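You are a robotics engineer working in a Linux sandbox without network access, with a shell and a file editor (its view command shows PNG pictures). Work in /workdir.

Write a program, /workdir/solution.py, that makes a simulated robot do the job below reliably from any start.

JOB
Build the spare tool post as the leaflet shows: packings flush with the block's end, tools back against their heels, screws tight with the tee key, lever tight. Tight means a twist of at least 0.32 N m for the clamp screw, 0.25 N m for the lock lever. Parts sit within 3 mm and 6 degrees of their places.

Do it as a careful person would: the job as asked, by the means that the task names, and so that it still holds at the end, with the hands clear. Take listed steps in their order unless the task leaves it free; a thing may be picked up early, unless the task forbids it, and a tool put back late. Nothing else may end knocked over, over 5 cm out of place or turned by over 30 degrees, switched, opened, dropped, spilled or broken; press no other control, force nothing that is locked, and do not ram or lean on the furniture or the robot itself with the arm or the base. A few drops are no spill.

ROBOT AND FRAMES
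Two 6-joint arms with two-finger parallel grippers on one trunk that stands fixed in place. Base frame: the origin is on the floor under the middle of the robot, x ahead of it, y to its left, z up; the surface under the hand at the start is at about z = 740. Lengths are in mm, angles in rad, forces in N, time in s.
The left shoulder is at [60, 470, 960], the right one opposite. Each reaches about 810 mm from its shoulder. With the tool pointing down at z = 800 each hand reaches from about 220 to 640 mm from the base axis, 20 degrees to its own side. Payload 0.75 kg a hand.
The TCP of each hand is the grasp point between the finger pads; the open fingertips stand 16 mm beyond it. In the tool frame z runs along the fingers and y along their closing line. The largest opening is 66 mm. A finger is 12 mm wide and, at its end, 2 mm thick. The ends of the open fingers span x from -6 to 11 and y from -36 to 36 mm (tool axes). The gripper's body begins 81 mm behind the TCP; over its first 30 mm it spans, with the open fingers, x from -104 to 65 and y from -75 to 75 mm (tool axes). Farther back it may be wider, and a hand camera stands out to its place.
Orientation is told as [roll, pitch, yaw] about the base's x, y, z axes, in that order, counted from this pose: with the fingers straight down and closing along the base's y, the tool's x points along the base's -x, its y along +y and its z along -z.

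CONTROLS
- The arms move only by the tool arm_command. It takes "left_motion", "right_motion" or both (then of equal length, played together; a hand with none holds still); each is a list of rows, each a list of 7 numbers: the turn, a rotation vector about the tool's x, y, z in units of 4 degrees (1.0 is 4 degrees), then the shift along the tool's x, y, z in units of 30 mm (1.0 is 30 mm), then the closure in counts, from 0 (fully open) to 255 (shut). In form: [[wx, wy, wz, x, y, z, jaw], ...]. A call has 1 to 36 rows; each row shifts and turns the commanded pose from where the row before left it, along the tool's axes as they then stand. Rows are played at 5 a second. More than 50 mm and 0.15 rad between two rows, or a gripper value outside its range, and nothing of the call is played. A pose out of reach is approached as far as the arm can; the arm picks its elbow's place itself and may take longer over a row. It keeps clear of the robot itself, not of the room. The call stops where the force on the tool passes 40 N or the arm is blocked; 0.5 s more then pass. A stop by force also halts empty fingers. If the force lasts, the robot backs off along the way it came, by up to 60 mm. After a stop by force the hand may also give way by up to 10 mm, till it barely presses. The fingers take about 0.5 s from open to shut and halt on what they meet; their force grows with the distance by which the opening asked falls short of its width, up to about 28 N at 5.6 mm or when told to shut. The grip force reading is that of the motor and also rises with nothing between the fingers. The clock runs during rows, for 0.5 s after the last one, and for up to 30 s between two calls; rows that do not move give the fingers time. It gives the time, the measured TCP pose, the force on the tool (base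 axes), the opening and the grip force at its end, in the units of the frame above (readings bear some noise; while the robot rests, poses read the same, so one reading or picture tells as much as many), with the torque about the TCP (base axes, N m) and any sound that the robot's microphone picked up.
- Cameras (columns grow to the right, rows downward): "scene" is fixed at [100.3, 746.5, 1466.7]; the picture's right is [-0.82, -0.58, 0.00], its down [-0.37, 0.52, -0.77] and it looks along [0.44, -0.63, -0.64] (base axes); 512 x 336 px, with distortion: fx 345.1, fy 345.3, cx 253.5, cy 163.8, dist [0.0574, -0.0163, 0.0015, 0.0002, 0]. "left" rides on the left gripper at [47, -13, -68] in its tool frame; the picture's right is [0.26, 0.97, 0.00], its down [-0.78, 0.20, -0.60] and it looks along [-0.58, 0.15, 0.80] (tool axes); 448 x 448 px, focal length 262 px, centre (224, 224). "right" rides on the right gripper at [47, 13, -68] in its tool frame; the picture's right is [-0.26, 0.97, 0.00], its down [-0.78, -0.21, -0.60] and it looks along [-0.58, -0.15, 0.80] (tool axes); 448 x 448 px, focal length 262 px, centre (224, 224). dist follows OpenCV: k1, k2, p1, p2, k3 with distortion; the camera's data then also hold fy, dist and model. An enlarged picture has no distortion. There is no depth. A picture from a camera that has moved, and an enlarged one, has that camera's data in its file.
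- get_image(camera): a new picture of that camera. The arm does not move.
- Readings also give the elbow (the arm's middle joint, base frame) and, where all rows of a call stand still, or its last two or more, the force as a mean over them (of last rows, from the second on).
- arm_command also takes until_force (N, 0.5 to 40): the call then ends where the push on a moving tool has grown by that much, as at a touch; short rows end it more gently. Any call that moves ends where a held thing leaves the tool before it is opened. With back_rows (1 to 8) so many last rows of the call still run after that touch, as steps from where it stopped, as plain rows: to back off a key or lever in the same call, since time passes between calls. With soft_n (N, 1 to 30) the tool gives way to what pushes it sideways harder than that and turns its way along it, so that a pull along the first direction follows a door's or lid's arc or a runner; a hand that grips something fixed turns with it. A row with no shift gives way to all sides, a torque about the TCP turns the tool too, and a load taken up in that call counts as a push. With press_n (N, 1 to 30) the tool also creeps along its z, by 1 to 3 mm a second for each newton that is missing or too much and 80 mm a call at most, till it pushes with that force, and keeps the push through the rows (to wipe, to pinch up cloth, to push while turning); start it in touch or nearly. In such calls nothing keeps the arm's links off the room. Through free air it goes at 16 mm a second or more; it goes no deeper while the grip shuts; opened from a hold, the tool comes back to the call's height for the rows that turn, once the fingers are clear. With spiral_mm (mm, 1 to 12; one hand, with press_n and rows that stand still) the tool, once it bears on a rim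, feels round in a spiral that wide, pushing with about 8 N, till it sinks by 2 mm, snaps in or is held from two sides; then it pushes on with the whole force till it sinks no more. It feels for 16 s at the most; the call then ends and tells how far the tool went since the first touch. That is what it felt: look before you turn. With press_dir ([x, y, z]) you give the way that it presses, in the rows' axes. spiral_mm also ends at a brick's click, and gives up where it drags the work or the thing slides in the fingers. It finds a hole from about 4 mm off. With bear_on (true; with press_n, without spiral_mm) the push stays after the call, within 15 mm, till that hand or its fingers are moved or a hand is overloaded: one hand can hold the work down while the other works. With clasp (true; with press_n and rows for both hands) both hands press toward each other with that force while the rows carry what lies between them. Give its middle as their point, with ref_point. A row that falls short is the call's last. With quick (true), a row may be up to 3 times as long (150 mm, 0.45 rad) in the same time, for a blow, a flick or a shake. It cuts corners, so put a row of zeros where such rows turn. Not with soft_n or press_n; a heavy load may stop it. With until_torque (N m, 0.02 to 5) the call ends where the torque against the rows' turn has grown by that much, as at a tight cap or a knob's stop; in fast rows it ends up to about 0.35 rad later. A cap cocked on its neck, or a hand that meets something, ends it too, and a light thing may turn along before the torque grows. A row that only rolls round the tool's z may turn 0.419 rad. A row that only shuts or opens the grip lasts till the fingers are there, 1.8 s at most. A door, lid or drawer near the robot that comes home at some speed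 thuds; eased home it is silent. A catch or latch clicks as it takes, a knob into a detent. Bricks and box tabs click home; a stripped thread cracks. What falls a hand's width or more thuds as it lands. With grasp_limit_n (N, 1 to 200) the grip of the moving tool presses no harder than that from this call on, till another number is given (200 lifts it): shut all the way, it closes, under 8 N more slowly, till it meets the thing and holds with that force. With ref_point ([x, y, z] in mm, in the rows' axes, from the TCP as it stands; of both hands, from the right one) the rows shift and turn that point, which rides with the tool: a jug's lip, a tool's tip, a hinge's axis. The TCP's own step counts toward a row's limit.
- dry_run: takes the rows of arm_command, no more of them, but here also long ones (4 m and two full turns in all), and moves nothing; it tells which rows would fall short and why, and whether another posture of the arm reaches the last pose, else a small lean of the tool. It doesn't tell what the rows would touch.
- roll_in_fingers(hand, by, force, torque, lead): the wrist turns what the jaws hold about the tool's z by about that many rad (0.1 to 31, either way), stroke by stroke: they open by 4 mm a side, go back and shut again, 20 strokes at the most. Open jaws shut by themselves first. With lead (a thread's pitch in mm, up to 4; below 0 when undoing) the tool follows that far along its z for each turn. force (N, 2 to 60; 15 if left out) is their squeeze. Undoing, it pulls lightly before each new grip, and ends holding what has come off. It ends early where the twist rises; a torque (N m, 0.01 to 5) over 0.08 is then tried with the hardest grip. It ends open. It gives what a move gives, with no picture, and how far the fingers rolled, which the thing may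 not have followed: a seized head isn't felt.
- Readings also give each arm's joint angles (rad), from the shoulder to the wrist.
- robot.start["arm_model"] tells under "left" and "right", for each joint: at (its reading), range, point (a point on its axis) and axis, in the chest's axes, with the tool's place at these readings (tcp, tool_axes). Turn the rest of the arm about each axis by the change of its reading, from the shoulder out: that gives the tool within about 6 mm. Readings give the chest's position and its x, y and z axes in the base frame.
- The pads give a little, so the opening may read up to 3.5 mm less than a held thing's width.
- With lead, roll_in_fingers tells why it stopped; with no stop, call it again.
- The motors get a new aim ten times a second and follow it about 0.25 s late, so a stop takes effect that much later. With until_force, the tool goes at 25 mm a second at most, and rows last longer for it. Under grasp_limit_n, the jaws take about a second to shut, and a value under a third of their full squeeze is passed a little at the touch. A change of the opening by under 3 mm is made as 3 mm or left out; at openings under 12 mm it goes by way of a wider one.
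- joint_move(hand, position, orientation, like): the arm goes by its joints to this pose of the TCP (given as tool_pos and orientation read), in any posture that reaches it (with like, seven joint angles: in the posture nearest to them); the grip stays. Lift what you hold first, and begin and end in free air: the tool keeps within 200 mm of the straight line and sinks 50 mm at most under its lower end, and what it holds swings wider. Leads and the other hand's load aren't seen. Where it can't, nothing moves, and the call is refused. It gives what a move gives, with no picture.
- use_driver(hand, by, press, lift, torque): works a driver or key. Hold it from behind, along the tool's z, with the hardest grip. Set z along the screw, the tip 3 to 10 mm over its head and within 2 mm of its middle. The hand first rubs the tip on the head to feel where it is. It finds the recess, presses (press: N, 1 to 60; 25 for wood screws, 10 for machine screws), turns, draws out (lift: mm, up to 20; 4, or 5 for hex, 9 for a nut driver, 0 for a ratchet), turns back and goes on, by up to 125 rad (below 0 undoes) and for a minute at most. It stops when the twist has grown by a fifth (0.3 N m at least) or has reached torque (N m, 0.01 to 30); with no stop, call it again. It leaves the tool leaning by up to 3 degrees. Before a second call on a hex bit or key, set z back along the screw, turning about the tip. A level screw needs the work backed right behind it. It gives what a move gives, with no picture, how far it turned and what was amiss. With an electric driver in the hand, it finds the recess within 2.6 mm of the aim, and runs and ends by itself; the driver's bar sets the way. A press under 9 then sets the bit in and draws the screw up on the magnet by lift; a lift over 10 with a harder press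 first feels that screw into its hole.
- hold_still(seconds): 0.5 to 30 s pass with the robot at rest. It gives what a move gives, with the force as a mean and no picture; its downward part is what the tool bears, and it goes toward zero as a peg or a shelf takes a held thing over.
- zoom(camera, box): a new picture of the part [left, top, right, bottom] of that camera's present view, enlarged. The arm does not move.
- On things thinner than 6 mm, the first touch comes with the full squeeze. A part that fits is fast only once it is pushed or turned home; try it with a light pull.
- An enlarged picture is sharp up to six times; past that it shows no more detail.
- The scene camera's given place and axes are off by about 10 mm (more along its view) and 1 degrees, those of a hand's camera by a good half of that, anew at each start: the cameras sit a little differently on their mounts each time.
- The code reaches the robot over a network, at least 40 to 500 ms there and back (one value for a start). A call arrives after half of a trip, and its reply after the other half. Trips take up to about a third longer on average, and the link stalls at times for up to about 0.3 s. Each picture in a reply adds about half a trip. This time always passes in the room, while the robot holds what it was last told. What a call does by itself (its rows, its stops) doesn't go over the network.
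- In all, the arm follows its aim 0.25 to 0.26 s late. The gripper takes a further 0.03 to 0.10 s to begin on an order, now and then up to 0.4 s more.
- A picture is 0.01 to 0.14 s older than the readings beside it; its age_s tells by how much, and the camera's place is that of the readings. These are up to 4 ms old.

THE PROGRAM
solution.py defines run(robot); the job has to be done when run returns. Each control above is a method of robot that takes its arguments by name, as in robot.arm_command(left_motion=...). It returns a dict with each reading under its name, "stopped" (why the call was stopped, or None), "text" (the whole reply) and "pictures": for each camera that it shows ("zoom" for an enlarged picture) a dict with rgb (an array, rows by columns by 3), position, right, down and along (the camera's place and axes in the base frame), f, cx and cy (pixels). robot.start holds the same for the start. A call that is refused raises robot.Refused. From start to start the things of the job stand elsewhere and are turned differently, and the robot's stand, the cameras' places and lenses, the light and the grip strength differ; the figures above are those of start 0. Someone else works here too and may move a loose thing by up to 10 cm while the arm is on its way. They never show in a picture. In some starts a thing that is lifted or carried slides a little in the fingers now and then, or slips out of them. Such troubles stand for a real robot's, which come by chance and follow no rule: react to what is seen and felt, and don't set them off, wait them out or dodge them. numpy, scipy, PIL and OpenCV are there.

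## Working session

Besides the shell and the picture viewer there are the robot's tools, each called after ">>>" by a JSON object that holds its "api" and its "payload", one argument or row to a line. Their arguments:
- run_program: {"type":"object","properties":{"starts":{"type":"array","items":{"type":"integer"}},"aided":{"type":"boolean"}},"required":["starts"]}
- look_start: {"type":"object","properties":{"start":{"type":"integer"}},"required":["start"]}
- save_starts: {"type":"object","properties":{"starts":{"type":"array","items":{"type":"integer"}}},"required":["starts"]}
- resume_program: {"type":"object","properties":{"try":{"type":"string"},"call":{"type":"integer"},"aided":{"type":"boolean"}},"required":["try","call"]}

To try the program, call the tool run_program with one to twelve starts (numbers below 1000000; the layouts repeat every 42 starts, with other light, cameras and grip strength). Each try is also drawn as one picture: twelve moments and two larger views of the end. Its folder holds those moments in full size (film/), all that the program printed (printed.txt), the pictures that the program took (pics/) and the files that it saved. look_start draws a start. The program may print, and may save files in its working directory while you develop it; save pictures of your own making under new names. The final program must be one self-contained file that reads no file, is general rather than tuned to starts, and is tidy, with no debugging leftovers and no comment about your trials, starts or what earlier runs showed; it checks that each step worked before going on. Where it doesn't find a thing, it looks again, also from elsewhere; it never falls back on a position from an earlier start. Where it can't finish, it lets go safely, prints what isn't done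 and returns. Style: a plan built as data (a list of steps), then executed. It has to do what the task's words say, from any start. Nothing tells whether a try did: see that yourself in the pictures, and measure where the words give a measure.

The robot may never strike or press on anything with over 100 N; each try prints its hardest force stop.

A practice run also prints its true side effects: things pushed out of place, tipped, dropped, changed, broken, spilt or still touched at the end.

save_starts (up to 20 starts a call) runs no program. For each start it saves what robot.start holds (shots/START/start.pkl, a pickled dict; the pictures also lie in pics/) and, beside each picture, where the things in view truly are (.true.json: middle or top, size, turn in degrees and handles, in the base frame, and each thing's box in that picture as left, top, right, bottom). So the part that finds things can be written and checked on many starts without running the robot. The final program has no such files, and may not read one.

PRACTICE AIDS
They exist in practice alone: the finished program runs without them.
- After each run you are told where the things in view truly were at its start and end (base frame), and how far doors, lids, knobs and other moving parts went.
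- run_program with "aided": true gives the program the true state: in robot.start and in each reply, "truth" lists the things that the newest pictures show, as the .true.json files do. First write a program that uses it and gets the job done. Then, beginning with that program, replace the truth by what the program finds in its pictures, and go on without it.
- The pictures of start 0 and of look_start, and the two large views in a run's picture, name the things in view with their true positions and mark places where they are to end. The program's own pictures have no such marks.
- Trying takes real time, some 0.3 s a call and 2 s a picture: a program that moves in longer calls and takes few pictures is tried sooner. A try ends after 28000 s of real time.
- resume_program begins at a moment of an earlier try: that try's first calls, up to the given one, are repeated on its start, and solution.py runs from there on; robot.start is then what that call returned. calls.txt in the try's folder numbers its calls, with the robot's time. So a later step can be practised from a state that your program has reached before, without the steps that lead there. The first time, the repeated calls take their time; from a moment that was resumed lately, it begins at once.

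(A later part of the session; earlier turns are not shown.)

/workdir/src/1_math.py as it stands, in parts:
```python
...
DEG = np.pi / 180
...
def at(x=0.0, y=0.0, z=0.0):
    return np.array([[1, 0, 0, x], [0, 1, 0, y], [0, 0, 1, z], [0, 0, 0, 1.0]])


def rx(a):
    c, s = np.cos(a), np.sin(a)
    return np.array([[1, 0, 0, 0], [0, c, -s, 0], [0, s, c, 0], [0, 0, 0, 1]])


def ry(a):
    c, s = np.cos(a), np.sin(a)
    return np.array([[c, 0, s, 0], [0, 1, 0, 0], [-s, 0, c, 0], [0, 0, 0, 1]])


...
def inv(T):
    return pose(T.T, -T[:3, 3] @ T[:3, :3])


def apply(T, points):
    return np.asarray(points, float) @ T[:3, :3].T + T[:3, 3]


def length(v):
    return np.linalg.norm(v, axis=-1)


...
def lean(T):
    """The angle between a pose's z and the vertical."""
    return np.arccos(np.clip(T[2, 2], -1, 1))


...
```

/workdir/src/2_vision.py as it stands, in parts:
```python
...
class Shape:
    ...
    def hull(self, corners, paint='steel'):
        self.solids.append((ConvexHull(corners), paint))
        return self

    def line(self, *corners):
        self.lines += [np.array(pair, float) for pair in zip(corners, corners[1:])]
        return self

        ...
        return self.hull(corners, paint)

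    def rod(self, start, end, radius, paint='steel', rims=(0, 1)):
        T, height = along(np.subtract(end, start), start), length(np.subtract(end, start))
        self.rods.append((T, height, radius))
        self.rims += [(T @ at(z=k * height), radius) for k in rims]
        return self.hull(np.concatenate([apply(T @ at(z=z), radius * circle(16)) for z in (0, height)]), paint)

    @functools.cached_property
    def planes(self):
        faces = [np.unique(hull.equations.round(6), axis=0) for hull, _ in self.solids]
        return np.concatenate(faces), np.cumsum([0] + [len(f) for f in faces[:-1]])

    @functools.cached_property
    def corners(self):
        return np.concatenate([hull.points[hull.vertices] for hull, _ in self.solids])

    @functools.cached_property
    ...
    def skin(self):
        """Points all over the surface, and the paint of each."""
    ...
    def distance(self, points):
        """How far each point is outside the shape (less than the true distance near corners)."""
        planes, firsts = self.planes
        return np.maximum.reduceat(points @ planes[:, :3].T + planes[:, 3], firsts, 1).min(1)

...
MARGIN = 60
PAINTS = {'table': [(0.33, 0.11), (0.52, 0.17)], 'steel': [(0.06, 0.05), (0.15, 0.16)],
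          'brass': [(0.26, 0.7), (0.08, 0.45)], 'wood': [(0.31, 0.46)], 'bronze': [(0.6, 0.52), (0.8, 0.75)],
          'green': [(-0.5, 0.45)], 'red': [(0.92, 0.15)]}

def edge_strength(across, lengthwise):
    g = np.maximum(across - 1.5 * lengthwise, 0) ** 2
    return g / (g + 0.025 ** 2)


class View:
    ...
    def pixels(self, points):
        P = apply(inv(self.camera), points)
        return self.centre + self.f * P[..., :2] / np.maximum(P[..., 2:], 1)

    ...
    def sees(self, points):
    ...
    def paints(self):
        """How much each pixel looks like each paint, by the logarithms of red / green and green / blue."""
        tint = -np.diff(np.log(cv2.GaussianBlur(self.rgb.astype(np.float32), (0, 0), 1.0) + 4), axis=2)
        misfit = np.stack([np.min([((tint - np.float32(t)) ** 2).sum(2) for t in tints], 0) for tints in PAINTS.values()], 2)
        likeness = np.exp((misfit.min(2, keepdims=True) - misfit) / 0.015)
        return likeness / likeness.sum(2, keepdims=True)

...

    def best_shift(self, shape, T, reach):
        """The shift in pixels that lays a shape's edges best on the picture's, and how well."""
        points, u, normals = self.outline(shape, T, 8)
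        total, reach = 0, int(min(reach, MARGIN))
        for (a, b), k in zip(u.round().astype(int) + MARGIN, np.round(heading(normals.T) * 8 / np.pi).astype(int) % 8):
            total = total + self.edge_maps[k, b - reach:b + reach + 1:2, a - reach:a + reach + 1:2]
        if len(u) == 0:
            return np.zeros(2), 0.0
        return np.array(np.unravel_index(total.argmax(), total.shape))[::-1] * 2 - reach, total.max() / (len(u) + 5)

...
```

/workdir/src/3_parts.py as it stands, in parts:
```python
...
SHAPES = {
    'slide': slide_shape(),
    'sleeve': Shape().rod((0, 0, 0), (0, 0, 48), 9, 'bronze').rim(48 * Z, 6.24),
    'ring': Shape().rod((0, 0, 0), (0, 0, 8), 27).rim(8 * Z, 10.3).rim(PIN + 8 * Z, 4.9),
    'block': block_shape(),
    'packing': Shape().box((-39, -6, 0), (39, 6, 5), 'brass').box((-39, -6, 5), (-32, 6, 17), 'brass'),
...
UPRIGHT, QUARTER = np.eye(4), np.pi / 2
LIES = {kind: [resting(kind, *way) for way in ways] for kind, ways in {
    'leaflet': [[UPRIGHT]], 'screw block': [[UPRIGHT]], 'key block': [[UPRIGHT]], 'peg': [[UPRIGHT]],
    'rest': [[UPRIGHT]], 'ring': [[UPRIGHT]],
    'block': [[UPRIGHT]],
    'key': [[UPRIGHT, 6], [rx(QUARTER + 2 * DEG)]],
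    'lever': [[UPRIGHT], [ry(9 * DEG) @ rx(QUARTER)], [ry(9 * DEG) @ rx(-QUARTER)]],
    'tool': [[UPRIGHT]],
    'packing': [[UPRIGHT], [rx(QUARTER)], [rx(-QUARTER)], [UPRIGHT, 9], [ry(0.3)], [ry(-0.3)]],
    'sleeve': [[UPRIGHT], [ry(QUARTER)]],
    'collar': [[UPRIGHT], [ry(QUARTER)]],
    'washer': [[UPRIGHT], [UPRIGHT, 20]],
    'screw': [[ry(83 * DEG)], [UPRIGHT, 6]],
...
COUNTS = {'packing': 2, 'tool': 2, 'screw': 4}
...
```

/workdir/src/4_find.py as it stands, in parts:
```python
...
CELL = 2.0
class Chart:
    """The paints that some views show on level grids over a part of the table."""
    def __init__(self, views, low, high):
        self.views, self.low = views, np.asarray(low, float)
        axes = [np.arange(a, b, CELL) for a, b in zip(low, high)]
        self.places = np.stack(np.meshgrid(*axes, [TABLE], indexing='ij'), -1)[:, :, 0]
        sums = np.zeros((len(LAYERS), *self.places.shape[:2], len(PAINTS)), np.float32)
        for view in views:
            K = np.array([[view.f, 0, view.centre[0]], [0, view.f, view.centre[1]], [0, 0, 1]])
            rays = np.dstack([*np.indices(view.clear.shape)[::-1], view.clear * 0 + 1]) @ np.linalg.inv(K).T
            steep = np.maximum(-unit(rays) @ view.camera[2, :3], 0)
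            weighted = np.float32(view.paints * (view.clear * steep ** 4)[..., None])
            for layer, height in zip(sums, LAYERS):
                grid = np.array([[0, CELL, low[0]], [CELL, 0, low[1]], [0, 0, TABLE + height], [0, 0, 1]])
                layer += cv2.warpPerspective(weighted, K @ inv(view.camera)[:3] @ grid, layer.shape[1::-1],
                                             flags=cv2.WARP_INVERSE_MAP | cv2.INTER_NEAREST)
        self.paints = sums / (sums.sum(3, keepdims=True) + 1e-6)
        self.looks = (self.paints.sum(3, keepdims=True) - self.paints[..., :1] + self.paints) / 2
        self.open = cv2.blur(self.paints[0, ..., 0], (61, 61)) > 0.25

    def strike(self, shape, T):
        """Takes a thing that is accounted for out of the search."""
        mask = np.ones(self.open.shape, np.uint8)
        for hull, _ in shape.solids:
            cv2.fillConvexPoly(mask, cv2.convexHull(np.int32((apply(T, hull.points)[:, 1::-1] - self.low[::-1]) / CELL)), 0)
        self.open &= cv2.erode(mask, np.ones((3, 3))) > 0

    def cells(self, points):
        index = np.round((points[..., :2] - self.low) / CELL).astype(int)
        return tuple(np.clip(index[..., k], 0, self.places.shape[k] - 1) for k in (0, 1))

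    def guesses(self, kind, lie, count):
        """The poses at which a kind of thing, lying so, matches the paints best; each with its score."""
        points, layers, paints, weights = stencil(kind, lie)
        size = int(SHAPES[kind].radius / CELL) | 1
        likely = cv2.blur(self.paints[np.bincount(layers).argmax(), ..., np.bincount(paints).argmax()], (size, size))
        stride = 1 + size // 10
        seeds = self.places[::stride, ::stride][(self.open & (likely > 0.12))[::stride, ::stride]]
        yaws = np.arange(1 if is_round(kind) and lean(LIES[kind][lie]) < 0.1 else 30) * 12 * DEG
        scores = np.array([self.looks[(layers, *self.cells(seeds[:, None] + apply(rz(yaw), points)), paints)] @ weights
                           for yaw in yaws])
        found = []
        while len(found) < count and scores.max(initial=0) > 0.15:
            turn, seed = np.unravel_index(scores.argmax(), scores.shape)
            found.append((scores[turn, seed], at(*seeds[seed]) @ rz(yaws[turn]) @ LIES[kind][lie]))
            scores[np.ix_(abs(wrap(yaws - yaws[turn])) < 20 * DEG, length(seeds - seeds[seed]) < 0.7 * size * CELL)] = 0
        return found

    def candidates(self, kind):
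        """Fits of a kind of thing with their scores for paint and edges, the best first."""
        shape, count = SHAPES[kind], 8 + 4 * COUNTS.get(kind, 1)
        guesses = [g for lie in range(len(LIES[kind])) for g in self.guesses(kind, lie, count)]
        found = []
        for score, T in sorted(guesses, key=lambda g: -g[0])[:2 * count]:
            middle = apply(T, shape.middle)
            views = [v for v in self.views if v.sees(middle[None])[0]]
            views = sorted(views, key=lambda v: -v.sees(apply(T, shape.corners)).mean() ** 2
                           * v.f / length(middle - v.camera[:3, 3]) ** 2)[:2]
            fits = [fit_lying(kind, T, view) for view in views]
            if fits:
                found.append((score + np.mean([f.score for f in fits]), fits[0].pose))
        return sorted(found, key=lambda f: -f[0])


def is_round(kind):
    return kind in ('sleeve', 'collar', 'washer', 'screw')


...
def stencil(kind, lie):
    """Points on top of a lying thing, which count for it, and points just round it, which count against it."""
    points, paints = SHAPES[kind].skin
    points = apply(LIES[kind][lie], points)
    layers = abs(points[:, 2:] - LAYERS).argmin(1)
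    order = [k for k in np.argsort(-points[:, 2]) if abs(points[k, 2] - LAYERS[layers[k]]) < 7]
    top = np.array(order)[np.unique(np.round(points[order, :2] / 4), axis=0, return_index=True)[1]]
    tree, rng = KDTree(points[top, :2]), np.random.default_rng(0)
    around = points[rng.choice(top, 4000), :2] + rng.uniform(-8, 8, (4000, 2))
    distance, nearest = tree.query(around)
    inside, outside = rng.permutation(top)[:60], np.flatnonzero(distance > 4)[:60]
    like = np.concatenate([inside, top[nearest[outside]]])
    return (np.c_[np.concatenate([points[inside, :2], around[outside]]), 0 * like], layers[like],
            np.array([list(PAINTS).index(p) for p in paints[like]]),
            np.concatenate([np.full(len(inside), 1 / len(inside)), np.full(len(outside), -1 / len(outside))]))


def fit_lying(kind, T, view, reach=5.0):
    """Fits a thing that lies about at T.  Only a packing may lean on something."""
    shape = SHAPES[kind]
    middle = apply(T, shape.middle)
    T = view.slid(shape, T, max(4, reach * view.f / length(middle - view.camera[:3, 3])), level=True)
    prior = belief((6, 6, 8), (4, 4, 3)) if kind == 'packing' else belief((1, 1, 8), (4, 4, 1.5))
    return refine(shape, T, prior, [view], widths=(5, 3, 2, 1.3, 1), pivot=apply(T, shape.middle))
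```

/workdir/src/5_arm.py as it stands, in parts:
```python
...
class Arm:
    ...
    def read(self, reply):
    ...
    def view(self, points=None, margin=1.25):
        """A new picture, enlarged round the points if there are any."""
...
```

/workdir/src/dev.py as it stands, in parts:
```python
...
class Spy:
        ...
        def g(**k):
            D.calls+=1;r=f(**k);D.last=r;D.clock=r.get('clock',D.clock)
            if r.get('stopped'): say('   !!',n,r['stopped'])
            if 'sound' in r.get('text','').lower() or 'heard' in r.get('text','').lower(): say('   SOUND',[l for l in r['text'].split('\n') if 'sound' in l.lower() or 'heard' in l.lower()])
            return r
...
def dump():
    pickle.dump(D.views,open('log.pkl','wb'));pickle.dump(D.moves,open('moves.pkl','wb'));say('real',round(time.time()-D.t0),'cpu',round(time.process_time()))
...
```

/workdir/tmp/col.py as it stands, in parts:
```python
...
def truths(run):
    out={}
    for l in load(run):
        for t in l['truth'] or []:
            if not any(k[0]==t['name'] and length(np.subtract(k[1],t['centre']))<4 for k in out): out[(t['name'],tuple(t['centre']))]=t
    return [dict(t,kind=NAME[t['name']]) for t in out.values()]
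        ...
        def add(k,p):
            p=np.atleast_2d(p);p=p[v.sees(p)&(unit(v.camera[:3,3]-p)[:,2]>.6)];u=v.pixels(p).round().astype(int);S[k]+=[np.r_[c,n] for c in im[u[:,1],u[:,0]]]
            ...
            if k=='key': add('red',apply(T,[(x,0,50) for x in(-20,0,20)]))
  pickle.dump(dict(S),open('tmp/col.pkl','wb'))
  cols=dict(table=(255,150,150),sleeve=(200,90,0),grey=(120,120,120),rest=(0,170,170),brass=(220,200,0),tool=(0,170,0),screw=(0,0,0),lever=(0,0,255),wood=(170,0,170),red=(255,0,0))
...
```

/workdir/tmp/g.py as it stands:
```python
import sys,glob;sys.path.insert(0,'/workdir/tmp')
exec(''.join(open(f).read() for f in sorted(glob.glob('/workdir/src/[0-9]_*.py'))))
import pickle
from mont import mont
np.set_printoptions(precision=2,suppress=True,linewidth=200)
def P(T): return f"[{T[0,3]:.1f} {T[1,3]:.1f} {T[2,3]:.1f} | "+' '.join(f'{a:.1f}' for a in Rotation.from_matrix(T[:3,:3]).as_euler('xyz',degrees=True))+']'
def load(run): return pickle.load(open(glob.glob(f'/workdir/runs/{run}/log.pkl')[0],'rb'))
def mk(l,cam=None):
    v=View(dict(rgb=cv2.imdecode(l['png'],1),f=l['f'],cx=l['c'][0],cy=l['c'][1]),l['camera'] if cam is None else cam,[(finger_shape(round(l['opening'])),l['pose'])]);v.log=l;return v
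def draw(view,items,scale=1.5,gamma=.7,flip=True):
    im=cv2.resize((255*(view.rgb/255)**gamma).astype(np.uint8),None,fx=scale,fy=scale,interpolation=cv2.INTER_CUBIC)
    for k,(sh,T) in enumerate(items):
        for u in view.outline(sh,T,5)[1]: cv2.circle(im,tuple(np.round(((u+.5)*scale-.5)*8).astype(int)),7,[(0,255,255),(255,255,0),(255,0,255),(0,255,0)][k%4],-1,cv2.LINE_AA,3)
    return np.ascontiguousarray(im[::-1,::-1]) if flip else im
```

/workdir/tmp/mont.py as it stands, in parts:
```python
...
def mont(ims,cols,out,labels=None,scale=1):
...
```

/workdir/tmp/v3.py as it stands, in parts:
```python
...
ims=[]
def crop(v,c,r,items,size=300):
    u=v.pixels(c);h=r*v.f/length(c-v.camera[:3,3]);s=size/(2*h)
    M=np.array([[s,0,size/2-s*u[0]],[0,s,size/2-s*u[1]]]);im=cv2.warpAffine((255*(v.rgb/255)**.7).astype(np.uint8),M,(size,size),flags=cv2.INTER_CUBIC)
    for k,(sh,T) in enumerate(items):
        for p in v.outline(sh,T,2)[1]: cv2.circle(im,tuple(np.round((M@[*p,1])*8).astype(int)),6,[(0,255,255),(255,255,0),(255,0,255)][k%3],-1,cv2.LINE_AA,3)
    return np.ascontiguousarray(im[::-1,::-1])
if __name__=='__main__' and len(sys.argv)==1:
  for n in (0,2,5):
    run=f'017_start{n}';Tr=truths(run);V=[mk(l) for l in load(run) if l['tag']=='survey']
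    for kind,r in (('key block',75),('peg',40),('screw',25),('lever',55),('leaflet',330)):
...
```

View /workdir/tmp/m.png

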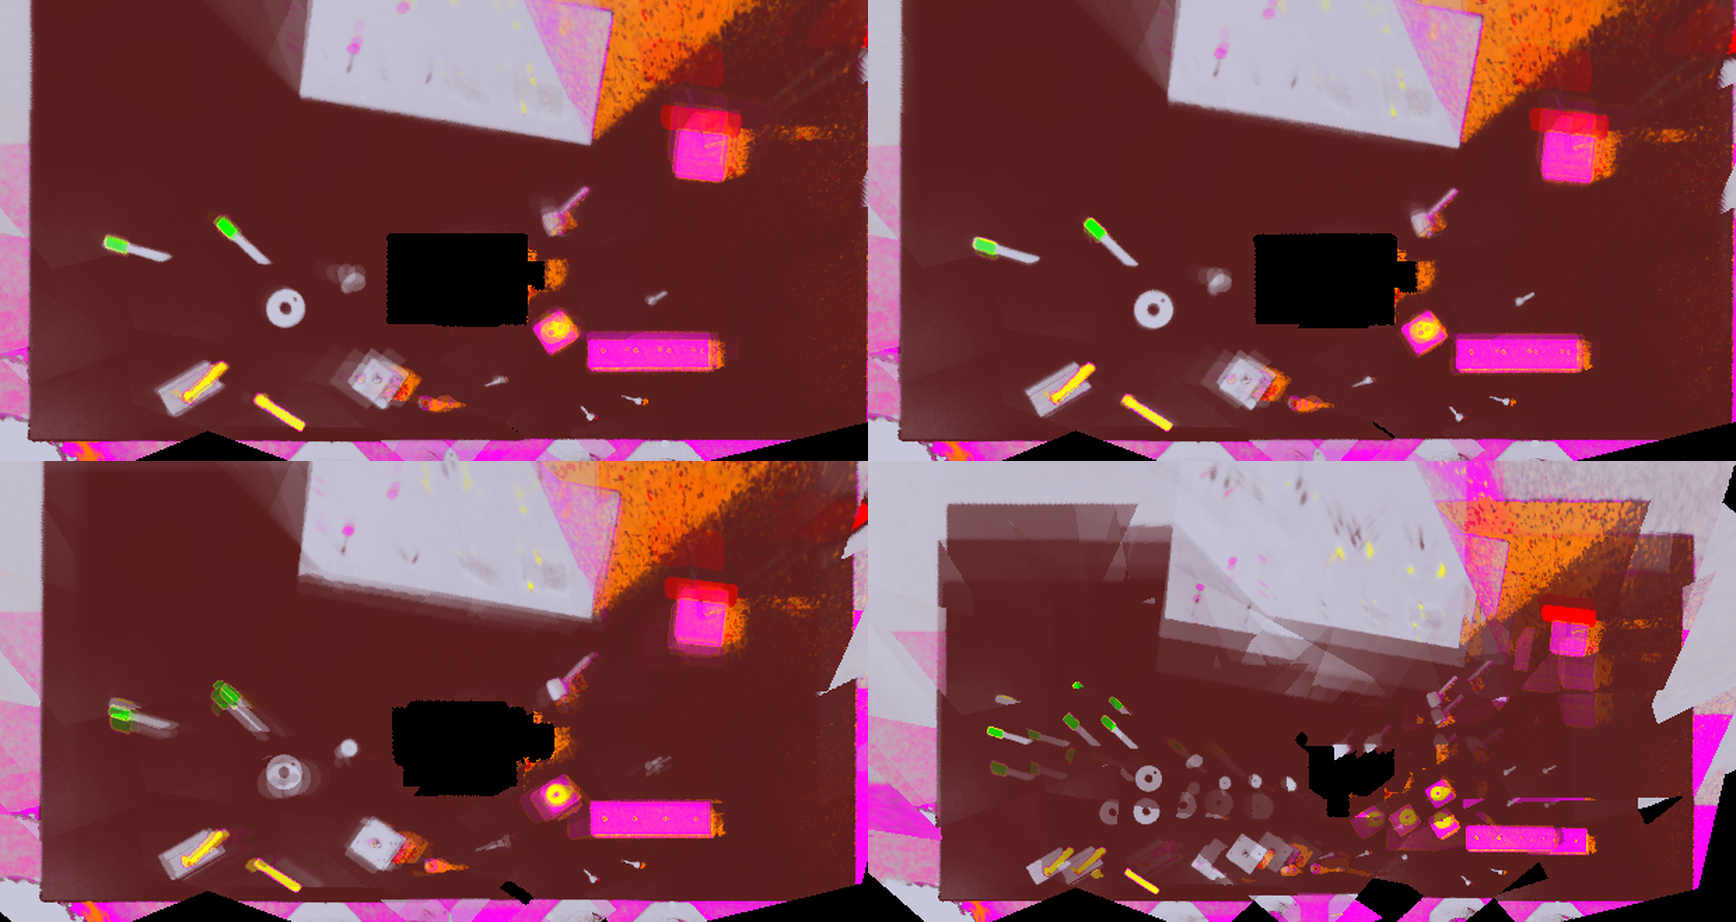

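```bash
cd /workdir && python - <<'E'
import pickle,numpy as np
S=pickle.load(open('tmp/col.pkl','rb'))
for k,a in S.items():
    a=np.array(a);L=np.log(a[:,:3]+18);u=L[:,0]-L[:,1];w=L[:,1]-L[:,2];print(k,np.percentile(u,[3,25,50,75,97]).round(2),np.percentile(w,[3,25,50,75,97]).round(2))
p='src/2_vision.py';s=open(p).read()
s=s.replace("(0, 0), 1.0) + 4), axis=2)","(0, 0), 1.0) + 18), axis=2)").replace("misfit) / 0.015)","misfit) / 0.01)")
a=s.index("PAINTS = {");b=s.index("def edge_strength")
s=s[:a]+"""PAINTS = {'table': [(0.3, 0.1), (0.45, 0.16)], 'steel': [(0.06, 0.04), (0.14, 0.16)],
          'brass': [(0.23, 0.6), (0.08, 0.4)], 'wood': [(0.28, 0.4)], 'bronze': [(0.52, 0.42), (0.65, 0.6)],
          'green': [(-0.45, 0.4)], 'red': [(0.8, 0.12)]}


"""+s[b:]
open(p,'w').write(s)
p='src/4_find.py';s=open(p).read()
s=s.replace("self.open = cv2.blur(self.paints[0, ..., 0], (61, 61)) > 0.25","self.open = {paint: np.ones(self.places.shape[:2], np.uint8) for paint in PAINTS}")
a=s.index("        mask = np.ones(self.open");b=s.index("    def cells(")
s=s[:a]+'''        for hull, paint in shape.solids:
            outline = cv2.convexHull(np.int32((apply(T, hull.points)[:, 1::-1] - self.low[::-1]) / CELL + 0.5))
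            cv2.fillConvexPoly(self.open[paint], outline, 0)
            cv2.polylines(self.open[paint], [outline], True, 0, 4)

'''+s[b:]
a=s.index("        size = int(SHAPES");b=s.index("        yaws = ")
s=s[:a]+'''        size, paint = int(SHAPES[kind].radius / CELL) | 1, np.bincount(paints).argmax()
        likely = cv2.blur(self.paints[np.bincount(layers).argmax(), ..., paint], (size, size)) > 0.12
        likely &= cv2.blur(self.paints[0, ..., 0], (2 * size + 15,) * 2) > 0.2
        stride = 1 + size // 12
        seeds = self.places[::stride, ::stride][(likely & (self.open[list(PAINTS)[paint]] > 0))[::stride, ::stride]]
'''+s[b:]
s=s.replace('''        for score, T in sorted(guesses, key=lambda g: -g[0])[:2 * count]:
            middle''','''        for score, T in sorted(guesses, key=lambda g: -g[0])[:2 * count]:
            if found and score + 0.8 < sorted(f[0] for f in found)[-1] - 0.4 * (kind in COUNTS):
                break
            middle''')
s=s.replace('''def is_round(''','''    def pick_out(self, kind, count):
        """The poses of as many things of a kind as are clearly there, up to count."""
        shape, poses = SHAPES[kind], []
        for score, T in self.candidates(kind):
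            crowded = any(shape.distance(apply(inv(other) @ T, shape.skin[0])).min() < -2.5 for other in poses)
            if score > 0.8 and len(poses) < count and not crowded:
                poses.append(T)
                self.strike(shape, T)
        return poses


def is_round(''').replace("        return sorted(found, key=lambda f: -f[0])\n\n\n    def pick","        return sorted(found, key=lambda f: -f[0])\n\n    def pick")
open(p,'w').write(s)
p='src/3_parts.py';s=open(p).read()
s=s.replace("""    'rest': [[UPRIGHT]], 'ring': [[UPRIGHT]],
    'block': [[UPRIGHT]],
""","""    'block': [[UPRIGHT]], 'rest': [[UPRIGHT]], 'ring': [[UPRIGHT]],
""").replace("""    'tool': [[UPRIGHT]],
""","").replace("""    'lever': [[UPRIGHT], [ry""","""    'tool': [[UPRIGHT]],
    'lever': [[UPRIGHT], [ry""")
open(p,'w').write(s)
E
cat > tmp/det.py <<'E'
exec(open('/workdir/tmp/col.py').read().split("if __name__")[0])
import time
_c=Chart.candidates
def cc(s,k): s.C=_c(s,k);return s.C
Chart.candidates=cc
for n in map(int,sys.argv[2:]):
    run=f'{sys.argv[1]}_start{n}';Tr=truths(run);t0=time.time()
    stud=pickle.load(open(f'runs/{run}/state_survey.pkl','rb'))['things'][0]['pose']
    V=[mk(l) for l in load(run) if l['tag']=='survey']
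    for v in V: v.blockers.append((SHAPES['slide'],stud))
    ch=Chart(V,stud[:2,3]+[-260,-620],stud[:2,3]+[450,620]);line=[];found=[]
    for kind in LIES:
        Ts=ch.pick_out(kind,COUNTS.get(kind,1));sh=SHAPES[kind];ms=[apply(T,sh.middle) for T in Ts];found+=[(kind,T) for T in Ts]
        out=[]
        for T,m in zip(Ts,ms):
            sc=next(s for s,U in ch.C if U is T);d=min([length(m-t_['centre']) for t_ in Tr if t_['kind']==kind],default=-1);out.append(f'{sc:.2f}'+(f'!{d:.0f}' if d>9 else ''))
        nxt=next((s for s,U in ch.C if all(length(apply(U,sh.middle)-m)>sh.radius for m in ms)),0)
        line.append(f"{kind[:2]+kind[-1]}:{','.join(out)}{'MISS' if len(Ts)<COUNTS.get(kind,1) else ''}"+(f'({nxt:.2f})' if nxt>.7 else ''))
    print(n,f'{time.time()-t0:.0f}s',' '.join(line),flush=True);pickle.dump(found,open(f'tmp/found{n}.pkl','wb'))
E
export OMP_NUM_THREADS=1; python tmp/det.py 017 0 1 2 3 4 5 > tmp/o1 & OMP_NUM_THREADS=1 python tmp/det.py 017 6 7 8 9 10 11 > tmp/o2; wait; cat tmp/o1 tmp/o2
```

```text
table [0.26 0.36 0.41 0.45 0.5 ] [0.07 0.11 0.12 0.14 0.17]
sleeve [0.28 0.48 0.54 0.63 0.74] [0.2  0.42 0.46 0.48 0.57]
grey [-0.    0.04  0.07  0.08  0.24] [0.01 0.04 0.06 0.07 0.12]
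brass [-0.    0.17  0.25  0.28  0.34] [0.   0.45 0.63 0.69 0.74]
tool [-0.57 -0.42  0.04  0.07  0.14] [-0.    0.03  0.05  0.43  0.51]
screw [0.02 0.09 0.12 0.26 0.37] [-0.02  0.03  0.05  0.09  0.13]
lever [0.29 0.35 0.41 0.44 0.5 ] [0.08 0.11 0.14 0.16 0.18]
rest [0.1  0.13 0.15 0.17 0.22] [0.1  0.13 0.15 0.17 0.58]
wood [0.17 0.26 0.29 0.31 0.33] [0.33 0.4  0.43 0.46 0.49]
red [0.48 0.82 0.9  0.99 1.01] [0.09 0.1  0.13 0.16 0.18]
0 25s let:1.42 sck:1.39 kek:1.36 peg:1.48 blk:1.59 ret:1.66 rig:1.59 key:1.24 tol:1.57,1.56(1.18) ler:1.13(0.88) pag:1.66,1.59 sle:1.26 cor:1.52 war:1.17 scw:1.32,1.25,1.13!9,1.06(1.02)
1 24s let:1.15 sck:1.34 kek:1.21(0.80) peg:1.46 blk:1.38(0.99) ret:1.50 rig:1.58 key:1.11 tol:1.50,1.34(1.24) ler:1.19(1.04) pag:1.59!14,1.50(1.40) sle:1.47 cor:1.65 war:1.18 scw:1.18!10,1.17,1.08,1.07(1.05)
2 21s let:0.94!36 sck:1.33 kek:1.23 peg:1.52 blk:1.50 ret:1.35 rig:1.57 key:1.28 tol:1.60,1.54 ler:1.07(0.95) pag:1.54,1.39(1.18) sle:1.31 cor:1.45 war:1.24 scw:1.16,1.11,1.05!647,1.00(1.00)
3 27s let:1.05!79 sck:1.45 kek:1.34 peg:1.40 blk:1.48 ret:1.37 rig:1.54 key:1.16 tol:1.59,1.56(1.18) ler:1.13(0.78) pag:1.47,1.40(1.37) sle:1.31 cor:1.54 war:1.23 scw:1.17,1.17!753,1.11,1.09(1.03)
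4 24s let:1.14!9 sck:1.41 kek:1.46 peg:1.42 blk:1.38 ret:1.60 rig:1.54 key:1.10 tol:1.62,1.60(1.12) ler:1.27(0.87) pag:1.55,1.53(1.53) sle:1.23 cor:1.51 war:1.18(0.74) scw:1.27,1.26,1.24,1.15!24(1.11)
5 26s let:1.20 sck:1.38 kek:1.40 peg:1.54 blk:1.50 ret:1.59 rig:1.36 key:1.14 tol:1.63,1.60(1.09) ler:1.08(1.08) pag:1.63,1.62!12(1.35) sle:1.39 cor:1.54 war:1.21 scw:1.20!774,1.19!787,1.16!646,1.16(1.13)
6 25s let:1.34 sck:1.43 kek:1.23 peg:1.58 blk:1.36 ret:1.60 rig:1.63 key:1.38 tol:1.55,1.53(1.19) ler:1.07(1.00) pag:1.53,1.47!12 sle:1.03!21(0.74) cor:1.53 war:1.31 scw:1.31,1.25!18,1.21,1.17(1.23)
7 30s let:1.23 sck:1.27 kek:1.13 peg:1.28 blk:1.48 ret:1.34 rig:1.56 key:1.21 tol:1.69,1.60 ler:1.25(1.06) pag:1.53,1.51(0.87) sle:1.15 cor:1.53 war:1.10(0.86) scw:1.30!9,1.26,1.26!9,1.22(1.09)
8 26s let:1.00!49 sck:1.35 kek:1.20 peg:1.39 blk:1.44 ret:1.54 rig:1.59 key:1.18 tol:1.69,1.61 ler:1.13(0.83) pag:1.53,1.39(0.95) sle:1.12 cor:1.54 war:1.08(0.79) scw:1.28,1.24,1.20,1.11!602(1.09)
9 23s let:1.16!13 sck:1.41 kek:1.47 peg:1.57 blk:1.47 ret:1.62 rig:1.60 key:1.14 tol:1.61,1.56(1.01) ler:1.18(0.95) pag:1.62,1.53!13 sle:1.00 cor:1.50 war:1.22 scw:1.27!816,1.26,1.25,1.15(1.13)
10 24s let:1.35!13 sck:1.43 kek:1.21!11(0.75) peg:1.54!11 blk:1.39 ret:1.35 rig:1.48 key:1.18!11 tol:1.55!11,1.51(1.13) ler:1.10!13(0.86) pag:1.61,1.55!15(1.53) sle:1.31 cor:1.23!10(0.92) war:1.15!11(0.72) scw:1.23,1.20!600,1.18,1.12(1.12)
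11 22s let:1.19 sck:1.47 kek:1.35 peg:1.46 blk:1.42 ret:1.62 rig:1.64 key:1.20 tol:1.47,1.39(1.10) ler:1.14(0.86) pag:1.53,1.49 sle:1.26 cor:1.58 war:1.29 scw:1.20,1.16,1.14,1.08(1.01)
```

```bash
cd /workdir && cat > tmp/v4.py <<'E'
exec(open('/workdir/tmp/v3.py').read().split("if __name__=='__main__' and")[0])
for n in range(12):
    run=f'017_start{n}';Tr=truths(run);V=None
    for kind,T in pickle.load(open(f'tmp/found{n}.pkl','rb')):
        sh=SHAPES[kind];c=apply(T,sh.middle);d=min([length(c-t_['centre']) for t_ in Tr if t_['kind']==kind],default=-1)
        if d>(11.5 if n!=10 else 14) and kind!='leaflet':
            V=V or [mk(l) for l in load(run) if l['tag']=='survey']
            v=max([v for v in V if v.sees(c[None])[0]],key=lambda v:v.sees(apply(T,sh.corners)).mean()**2/length(c-v.camera[:3,3])**2)
            im=crop(v,c,max(35,sh.radius*1.3),[(sh,T)],250);cv2.putText(im,f'{n} {kind} {d:.0f}',(3,15),0,.5,(255,255,0));ims.append(im)
mont(ims,6,'tmp/m.png')
E
python tmp/v4.py
```

```text
(no output)
```

View /workdir/tmp/m.png

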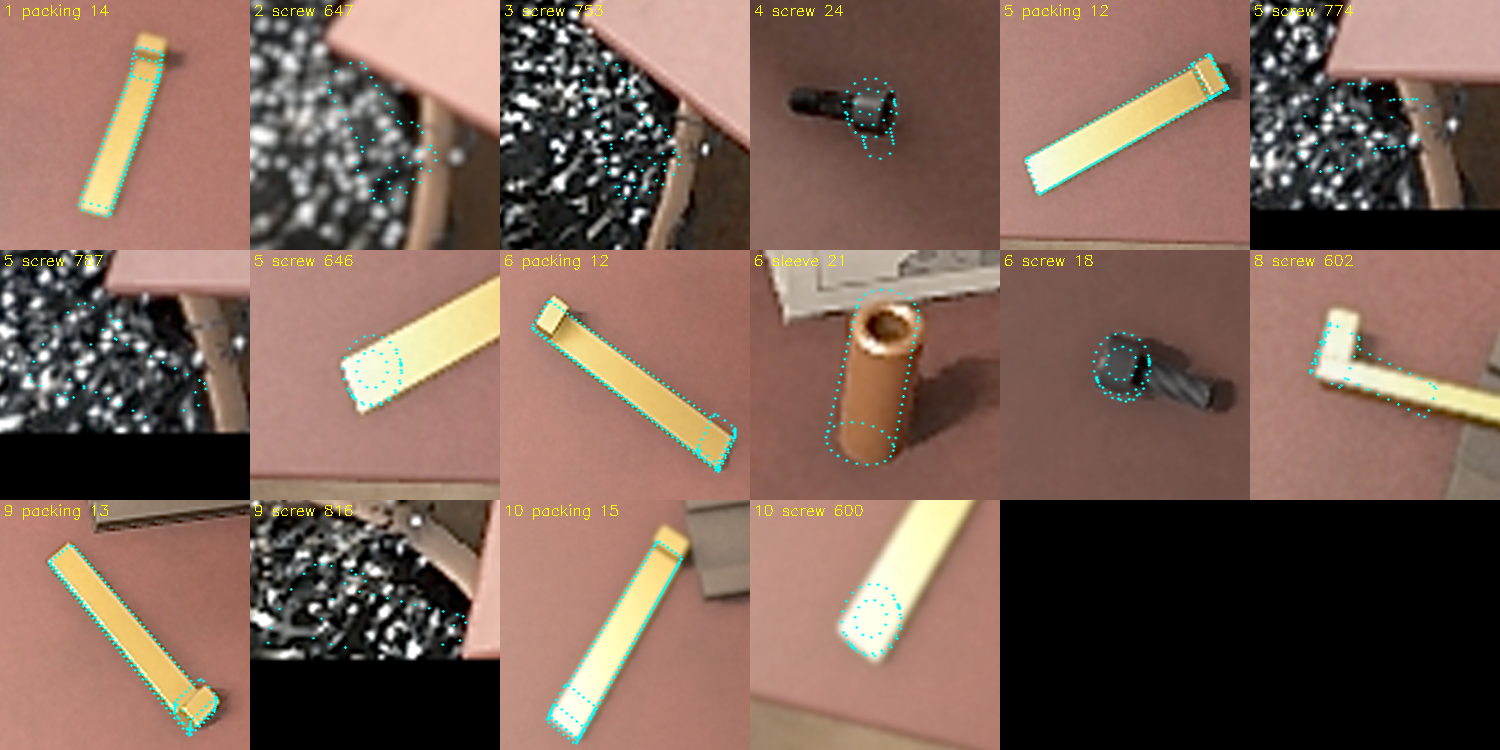

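```bash
cd /workdir && python - <<'E'
p='src/2_vision.py';s=open(p).read()
a=s.index("    @functools.cached_property\n    def clear");b=s.index("    def best_shift")
s=s[:a]+'''    def silhouette(self, *placed):
        """For each pixel, the number of the paint that the (shape, pose) pairs put there, else 0."""
        mask = np.zeros(self.rgb.shape[:2], np.uint8)
        for shape, T in placed:
            for hull, paint in shape.solids:
                corners = apply(T, hull.points)
                if ((corners - self.camera[:3, 3]) @ self.camera[:3, 2]).max() > 15:
                    outline = cv2.convexHull(np.int32(8 * self.pixels(corners)))
                    cv2.fillConvexPoly(mask, outline, list(PAINTS).index(paint), shift=3)
        return mask

    @functools.cached_property
    def clear(self):
        """The pixels that no blocker covers."""
        return cv2.erode(np.uint8(self.silhouette(*self.blockers) == 0), np.ones((5, 5)), borderValue=0)

    def scale(self, point):
        """Pixels to the mm at a point."""
        return self.f / length(point - self.camera[:3, 3])

    def overlap(self, shape, T):
        """How well a shape covers its paints, and leaves none of them uncovered close by."""
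        mask = self.silhouette((shape, T))
        near = cv2.dilate(mask, np.ones((int(16 * self.scale(apply(T, shape.middle))) | 1,) * 2))
        where = (near > 0) & (self.clear > 0)
        paints, inside = self.paints[where], mask[where] > 0
        like = 0.7 * (1 - paints[:, 0]) + 0.3 * paints[np.arange(len(paints)), np.where(inside, mask[where], near[where])]
        return like[inside].sum() / (inside.sum() + like[~inside].sum() + 1)

'''+s[b:]
open(p,'w').write(s)
p='src/4_find.py';s=open(p).read()
s=s.replace("""            cv2.fillConvexPoly(self.open[paint], outline, 0)
            cv2.polylines(self.open[paint], [outline], True, 0, 4)
""","""            for struck in {paint, 'wood' if paint == 'wood' else 'steel'}:
                cv2.polylines(cv2.fillConvexPoly(self.open[struck], outline, 0), [outline], True, 0, 4)
""")
s=s.replace("""        yaws = np.arange(1 if is_round(kind) and lean(LIES[kind][lie]) < 0.1 else 30) * 12 * DEG
""","""        turns = 1 if is_round(kind) and lean(LIES[kind][lie]) < 0.1 else max(30, size // 4 * 2)
        yaws = np.arange(turns) * 2 * np.pi / turns
""")
s=s.replace("found.append((scores[turn, seed], at(","found.append((scores[turn, seed] - 0.06 * (lie > 0), at(")
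s=s.replace("""    around = points[rng.choice(top, 4000), :2] + rng.uniform(-8, 8, (4000, 2))
""","""    around = points[rng.choice(top, 4000), :2] + rng.uniform(-1, 1, (4000, 2)) * max(8, SHAPES[kind].radius / 8)
""")
a=s.index("            if found and score");b=s.index("        return sorted(found")
s=s[:a]+'''            middle = apply(T, shape.middle)
            views = sorted(self.views, key=lambda v: -v.sees(apply(T, shape.corners)).mean() * v.scale(middle))[:2]
            fits = [(fit, view) for view in views for fit in [fit_lying(kind, T, view)] if fit.points]
            if fits:
                looks = np.mean([fit.score + view.overlap(shape, fit.pose) for fit, view in fits])
                found.append(((score + looks) / 3, fits[0][0].pose))
'''+s[b:]
s=s.replace("score > 0.8 and","score > 0.42 and").replace("def fit_lying(kind, T, view, reach=5.0):","def fit_lying(kind, T, view):").replace("max(4, reach * view.f / length(middle - view.camera[:3, 3]))","max(4, max(5, shape.radius / 10) * view.scale(middle))")
s=s.replace("""        for score, T in sorted(guesses, key=lambda g: -g[0])[:2 * count]:""","""        for score, T in sorted(guesses, key=lambda g: -g[0])[:count + 4 * len(LIES[kind])]:""").replace("8 + 4 * COUNTS.get(kind, 1)","6 * COUNTS.get(kind, 1)").replace("for g in self.guesses(kind, lie, count)]","for g in self.guesses(kind, lie, count + 4)]")
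open(p,'w').write(s)
p='src/3_parts.py';s=open(p).read()
s=s.replace("'washer': [[UPRIGHT], [UPRIGHT, 20]]","'washer': [[UPRIGHT, 20], [UPRIGHT]]").replace("'lever': [[UPRIGHT], [ry(9 * DEG) @ rx(QUARTER)], [ry(9 * DEG) @ rx(-QUARTER)]]","'lever': [[ry(9 * DEG) @ rx(QUARTER)], [ry(9 * DEG) @ rx(-QUARTER)], [UPRIGHT]]")
open(p,'w').write(s)
E
sed -i 's/if nxt>.7 else/if nxt>.38 else/; s/if d>9 else/if d>11 else/' tmp/det.py
export OMP_NUM_THREADS=1; python tmp/det.py 017 0 1 2 3 4 5 > tmp/o1 & OMP_NUM_THREADS=1 python tmp/det.py 017 6 7 8 9 10 11 > tmp/o2; wait; cat tmp/o1 tmp/o2 | sed 's/0\././g'
```

```text
0 29s let:.79 sck:.77 kek:.74 peg:.77 blk:.84(.43) ret:.84(.40) rig:.82 key:.64 tol:.79,.77(.59) ler:.60(.46) pag:.84,.78(.77) sle:.67 cor:.76(.47) war:.57(.49) scw:.64,.60,.57,.56(.48)
1 26s let:.78 sck:.78(.39) kek:.68(.42) peg:.76 blk:.76(.56) ret:.73(.64) rig:.82 key:.58 tol:.77,.69(.64) ler:.61(.53) pag:.75!14,.74(.71) sle:.71 cor:.79(.56) war:.57(.46) scw:.61,.59,.56,.51!889(.50)
2 23s let:.76!12 sck:.76 kek:.68 peg:.78 blk:.79 ret:.69 rig:.80 key:.65 tol:.79,.75(.48) ler:.53(.47) pag:.74,.69!11(.57) sle:.69 cor:.70(.39) war:.60(.39) scw:.54,.52,.51,.50(.48)
3 27s let:.67!28 sck:.79(.43) kek:.73 peg:.73 blk:.80 ret:.70(.44) rig:.82 key:.61(.40) tol:.81,.77(.59) ler:.58(.39) pag:.72,.71 sle:.70 cor:.75(.42) war:.58(.50) scw:.57,.55,.52,.51!753(.47)
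4 27s let:.79 sck:.80 kek:.79 peg:.75 blk:.76(.44) ret:.81(.40) rig:.80 key:.59 tol:.81,.78(.57) ler:.62(.45) pag:.79,.77 sle:.65 cor:.75(.43) war:.58(.49) scw:.65,.63,.55,.54(.50)
5 27s let:.80 sck:.79 kek:.76 peg:.79 blk:.80(.56) ret:.78(.60) rig:.71 key:.61 tol:.81,.79(.55) ler:.58!955(.55) pag:.80!11,.80!12(.62) sle:.72 cor:.77(.60) war:.57(.40) scw:.58,.55,.55,.53(.46)
6 26s let:.71 sck:.78 kek:.69 peg:.80 blk:.77 ret:.79(.44) rig:.81 key:.68 tol:.78,.76(.62) ler:.54(.49) pag:.79,.73(.73) sle:.55 cor:.77(.48) war:.63(.46) scw:.66,.65,.58,.53(.56)
7 29s let:.72 sck:.70(.44) kek:.63 peg:.66 blk:.77(.48) ret:.69(.38) rig:.80 key:.62 tol:.83,.78(.63) ler:.64(.63) pag:.75,.72(.45) sle:.57 cor:.77(.46) war:.55(.46) scw:.64,.64,.62,.59!60(.58)
8 26s let:.80 sck:.77(.42) kek:.68 peg:.73 blk:.76(.43) ret:.79(.43) rig:.81 key:.63 tol:.82,.79(.53) ler:.59(.46) pag:.76,.69(.49) sle:.60 cor:.77(.43) war:.55(.43) scw:.61,.60,.56!602,.54(.54)
9 27s let:.70!32 sck:.80(.40) kek:.78 peg:.80 blk:.80(.44) ret:.80(.40) rig:.81 key:.61 tol:.80,.77(.58) ler:.58(.55) pag:.80,.75!12(.74) sle:.60 cor:.75(.58) war:.59(.40) scw:.65,.59!816,.59,.57(.54)
10 26s let:.74!23 sck:.81 kek:.69 peg:.79!11 blk:.75 ret:.70 rig:.77 key:.61!11 tol:.75,.75(.54) ler:.52!13(.48) pag:.72,.72 sle:.69 cor:.60(.49) war:.56(.40) scw:.61,.59,.57,.53(.41)
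11 23s let:.75 sck:.80 kek:.74 peg:.76 blk:.79(.44) ret:.82(.48) rig:.85 key:.62 tol:.75,.73(.60) ler:.57(.51) pag:.78,.77(.76) sle:.68 cor:.80(.43) war:.62(.39) scw:.58,.53,.53,.51(.51)
```

```bash
cd /workdir && cat > tmp/v4.py <<'E'
exec(open('/workdir/tmp/v3.py').read().split("if __name__=='__main__' and")[0])
for n in range(12):
    run=f'017_start{n}';Tr=truths(run);V=None;seen=set()
    for kind,T in pickle.load(open(f'tmp/found{n}.pkl','rb'))[::-1]:
        sh=SHAPES[kind];c=apply(T,sh.middle);d=min([length(c-t_['centre']) for t_ in Tr if t_['kind']==kind],default=-1)
        if d>(11 if n!=10 else 14) and kind!='leaflet' or (kind in('screw','lever') and n<6 and kind not in seen):
            seen.add(kind);V=V or [mk(l) for l in load(run) if l['tag']=='survey']
            v=max(V,key=lambda v:v.sees(apply(T,sh.corners)).mean()*v.scale(c))
            im=crop(v,c,max(25,sh.radius*1.2),[(sh,T)],250);cv2.putText(im,f'{n} {kind} {d:.0f} e{fit_lying(kind,T,v).score:.2f} o{v.overlap(sh,T):.2f} z{c[2]:.0f}',(3,15),0,.42,(255,255,0));ims.append(im)
mont(ims,7,'tmp/m.png')
E
python tmp/v4.py
```

```text
(no output)
```

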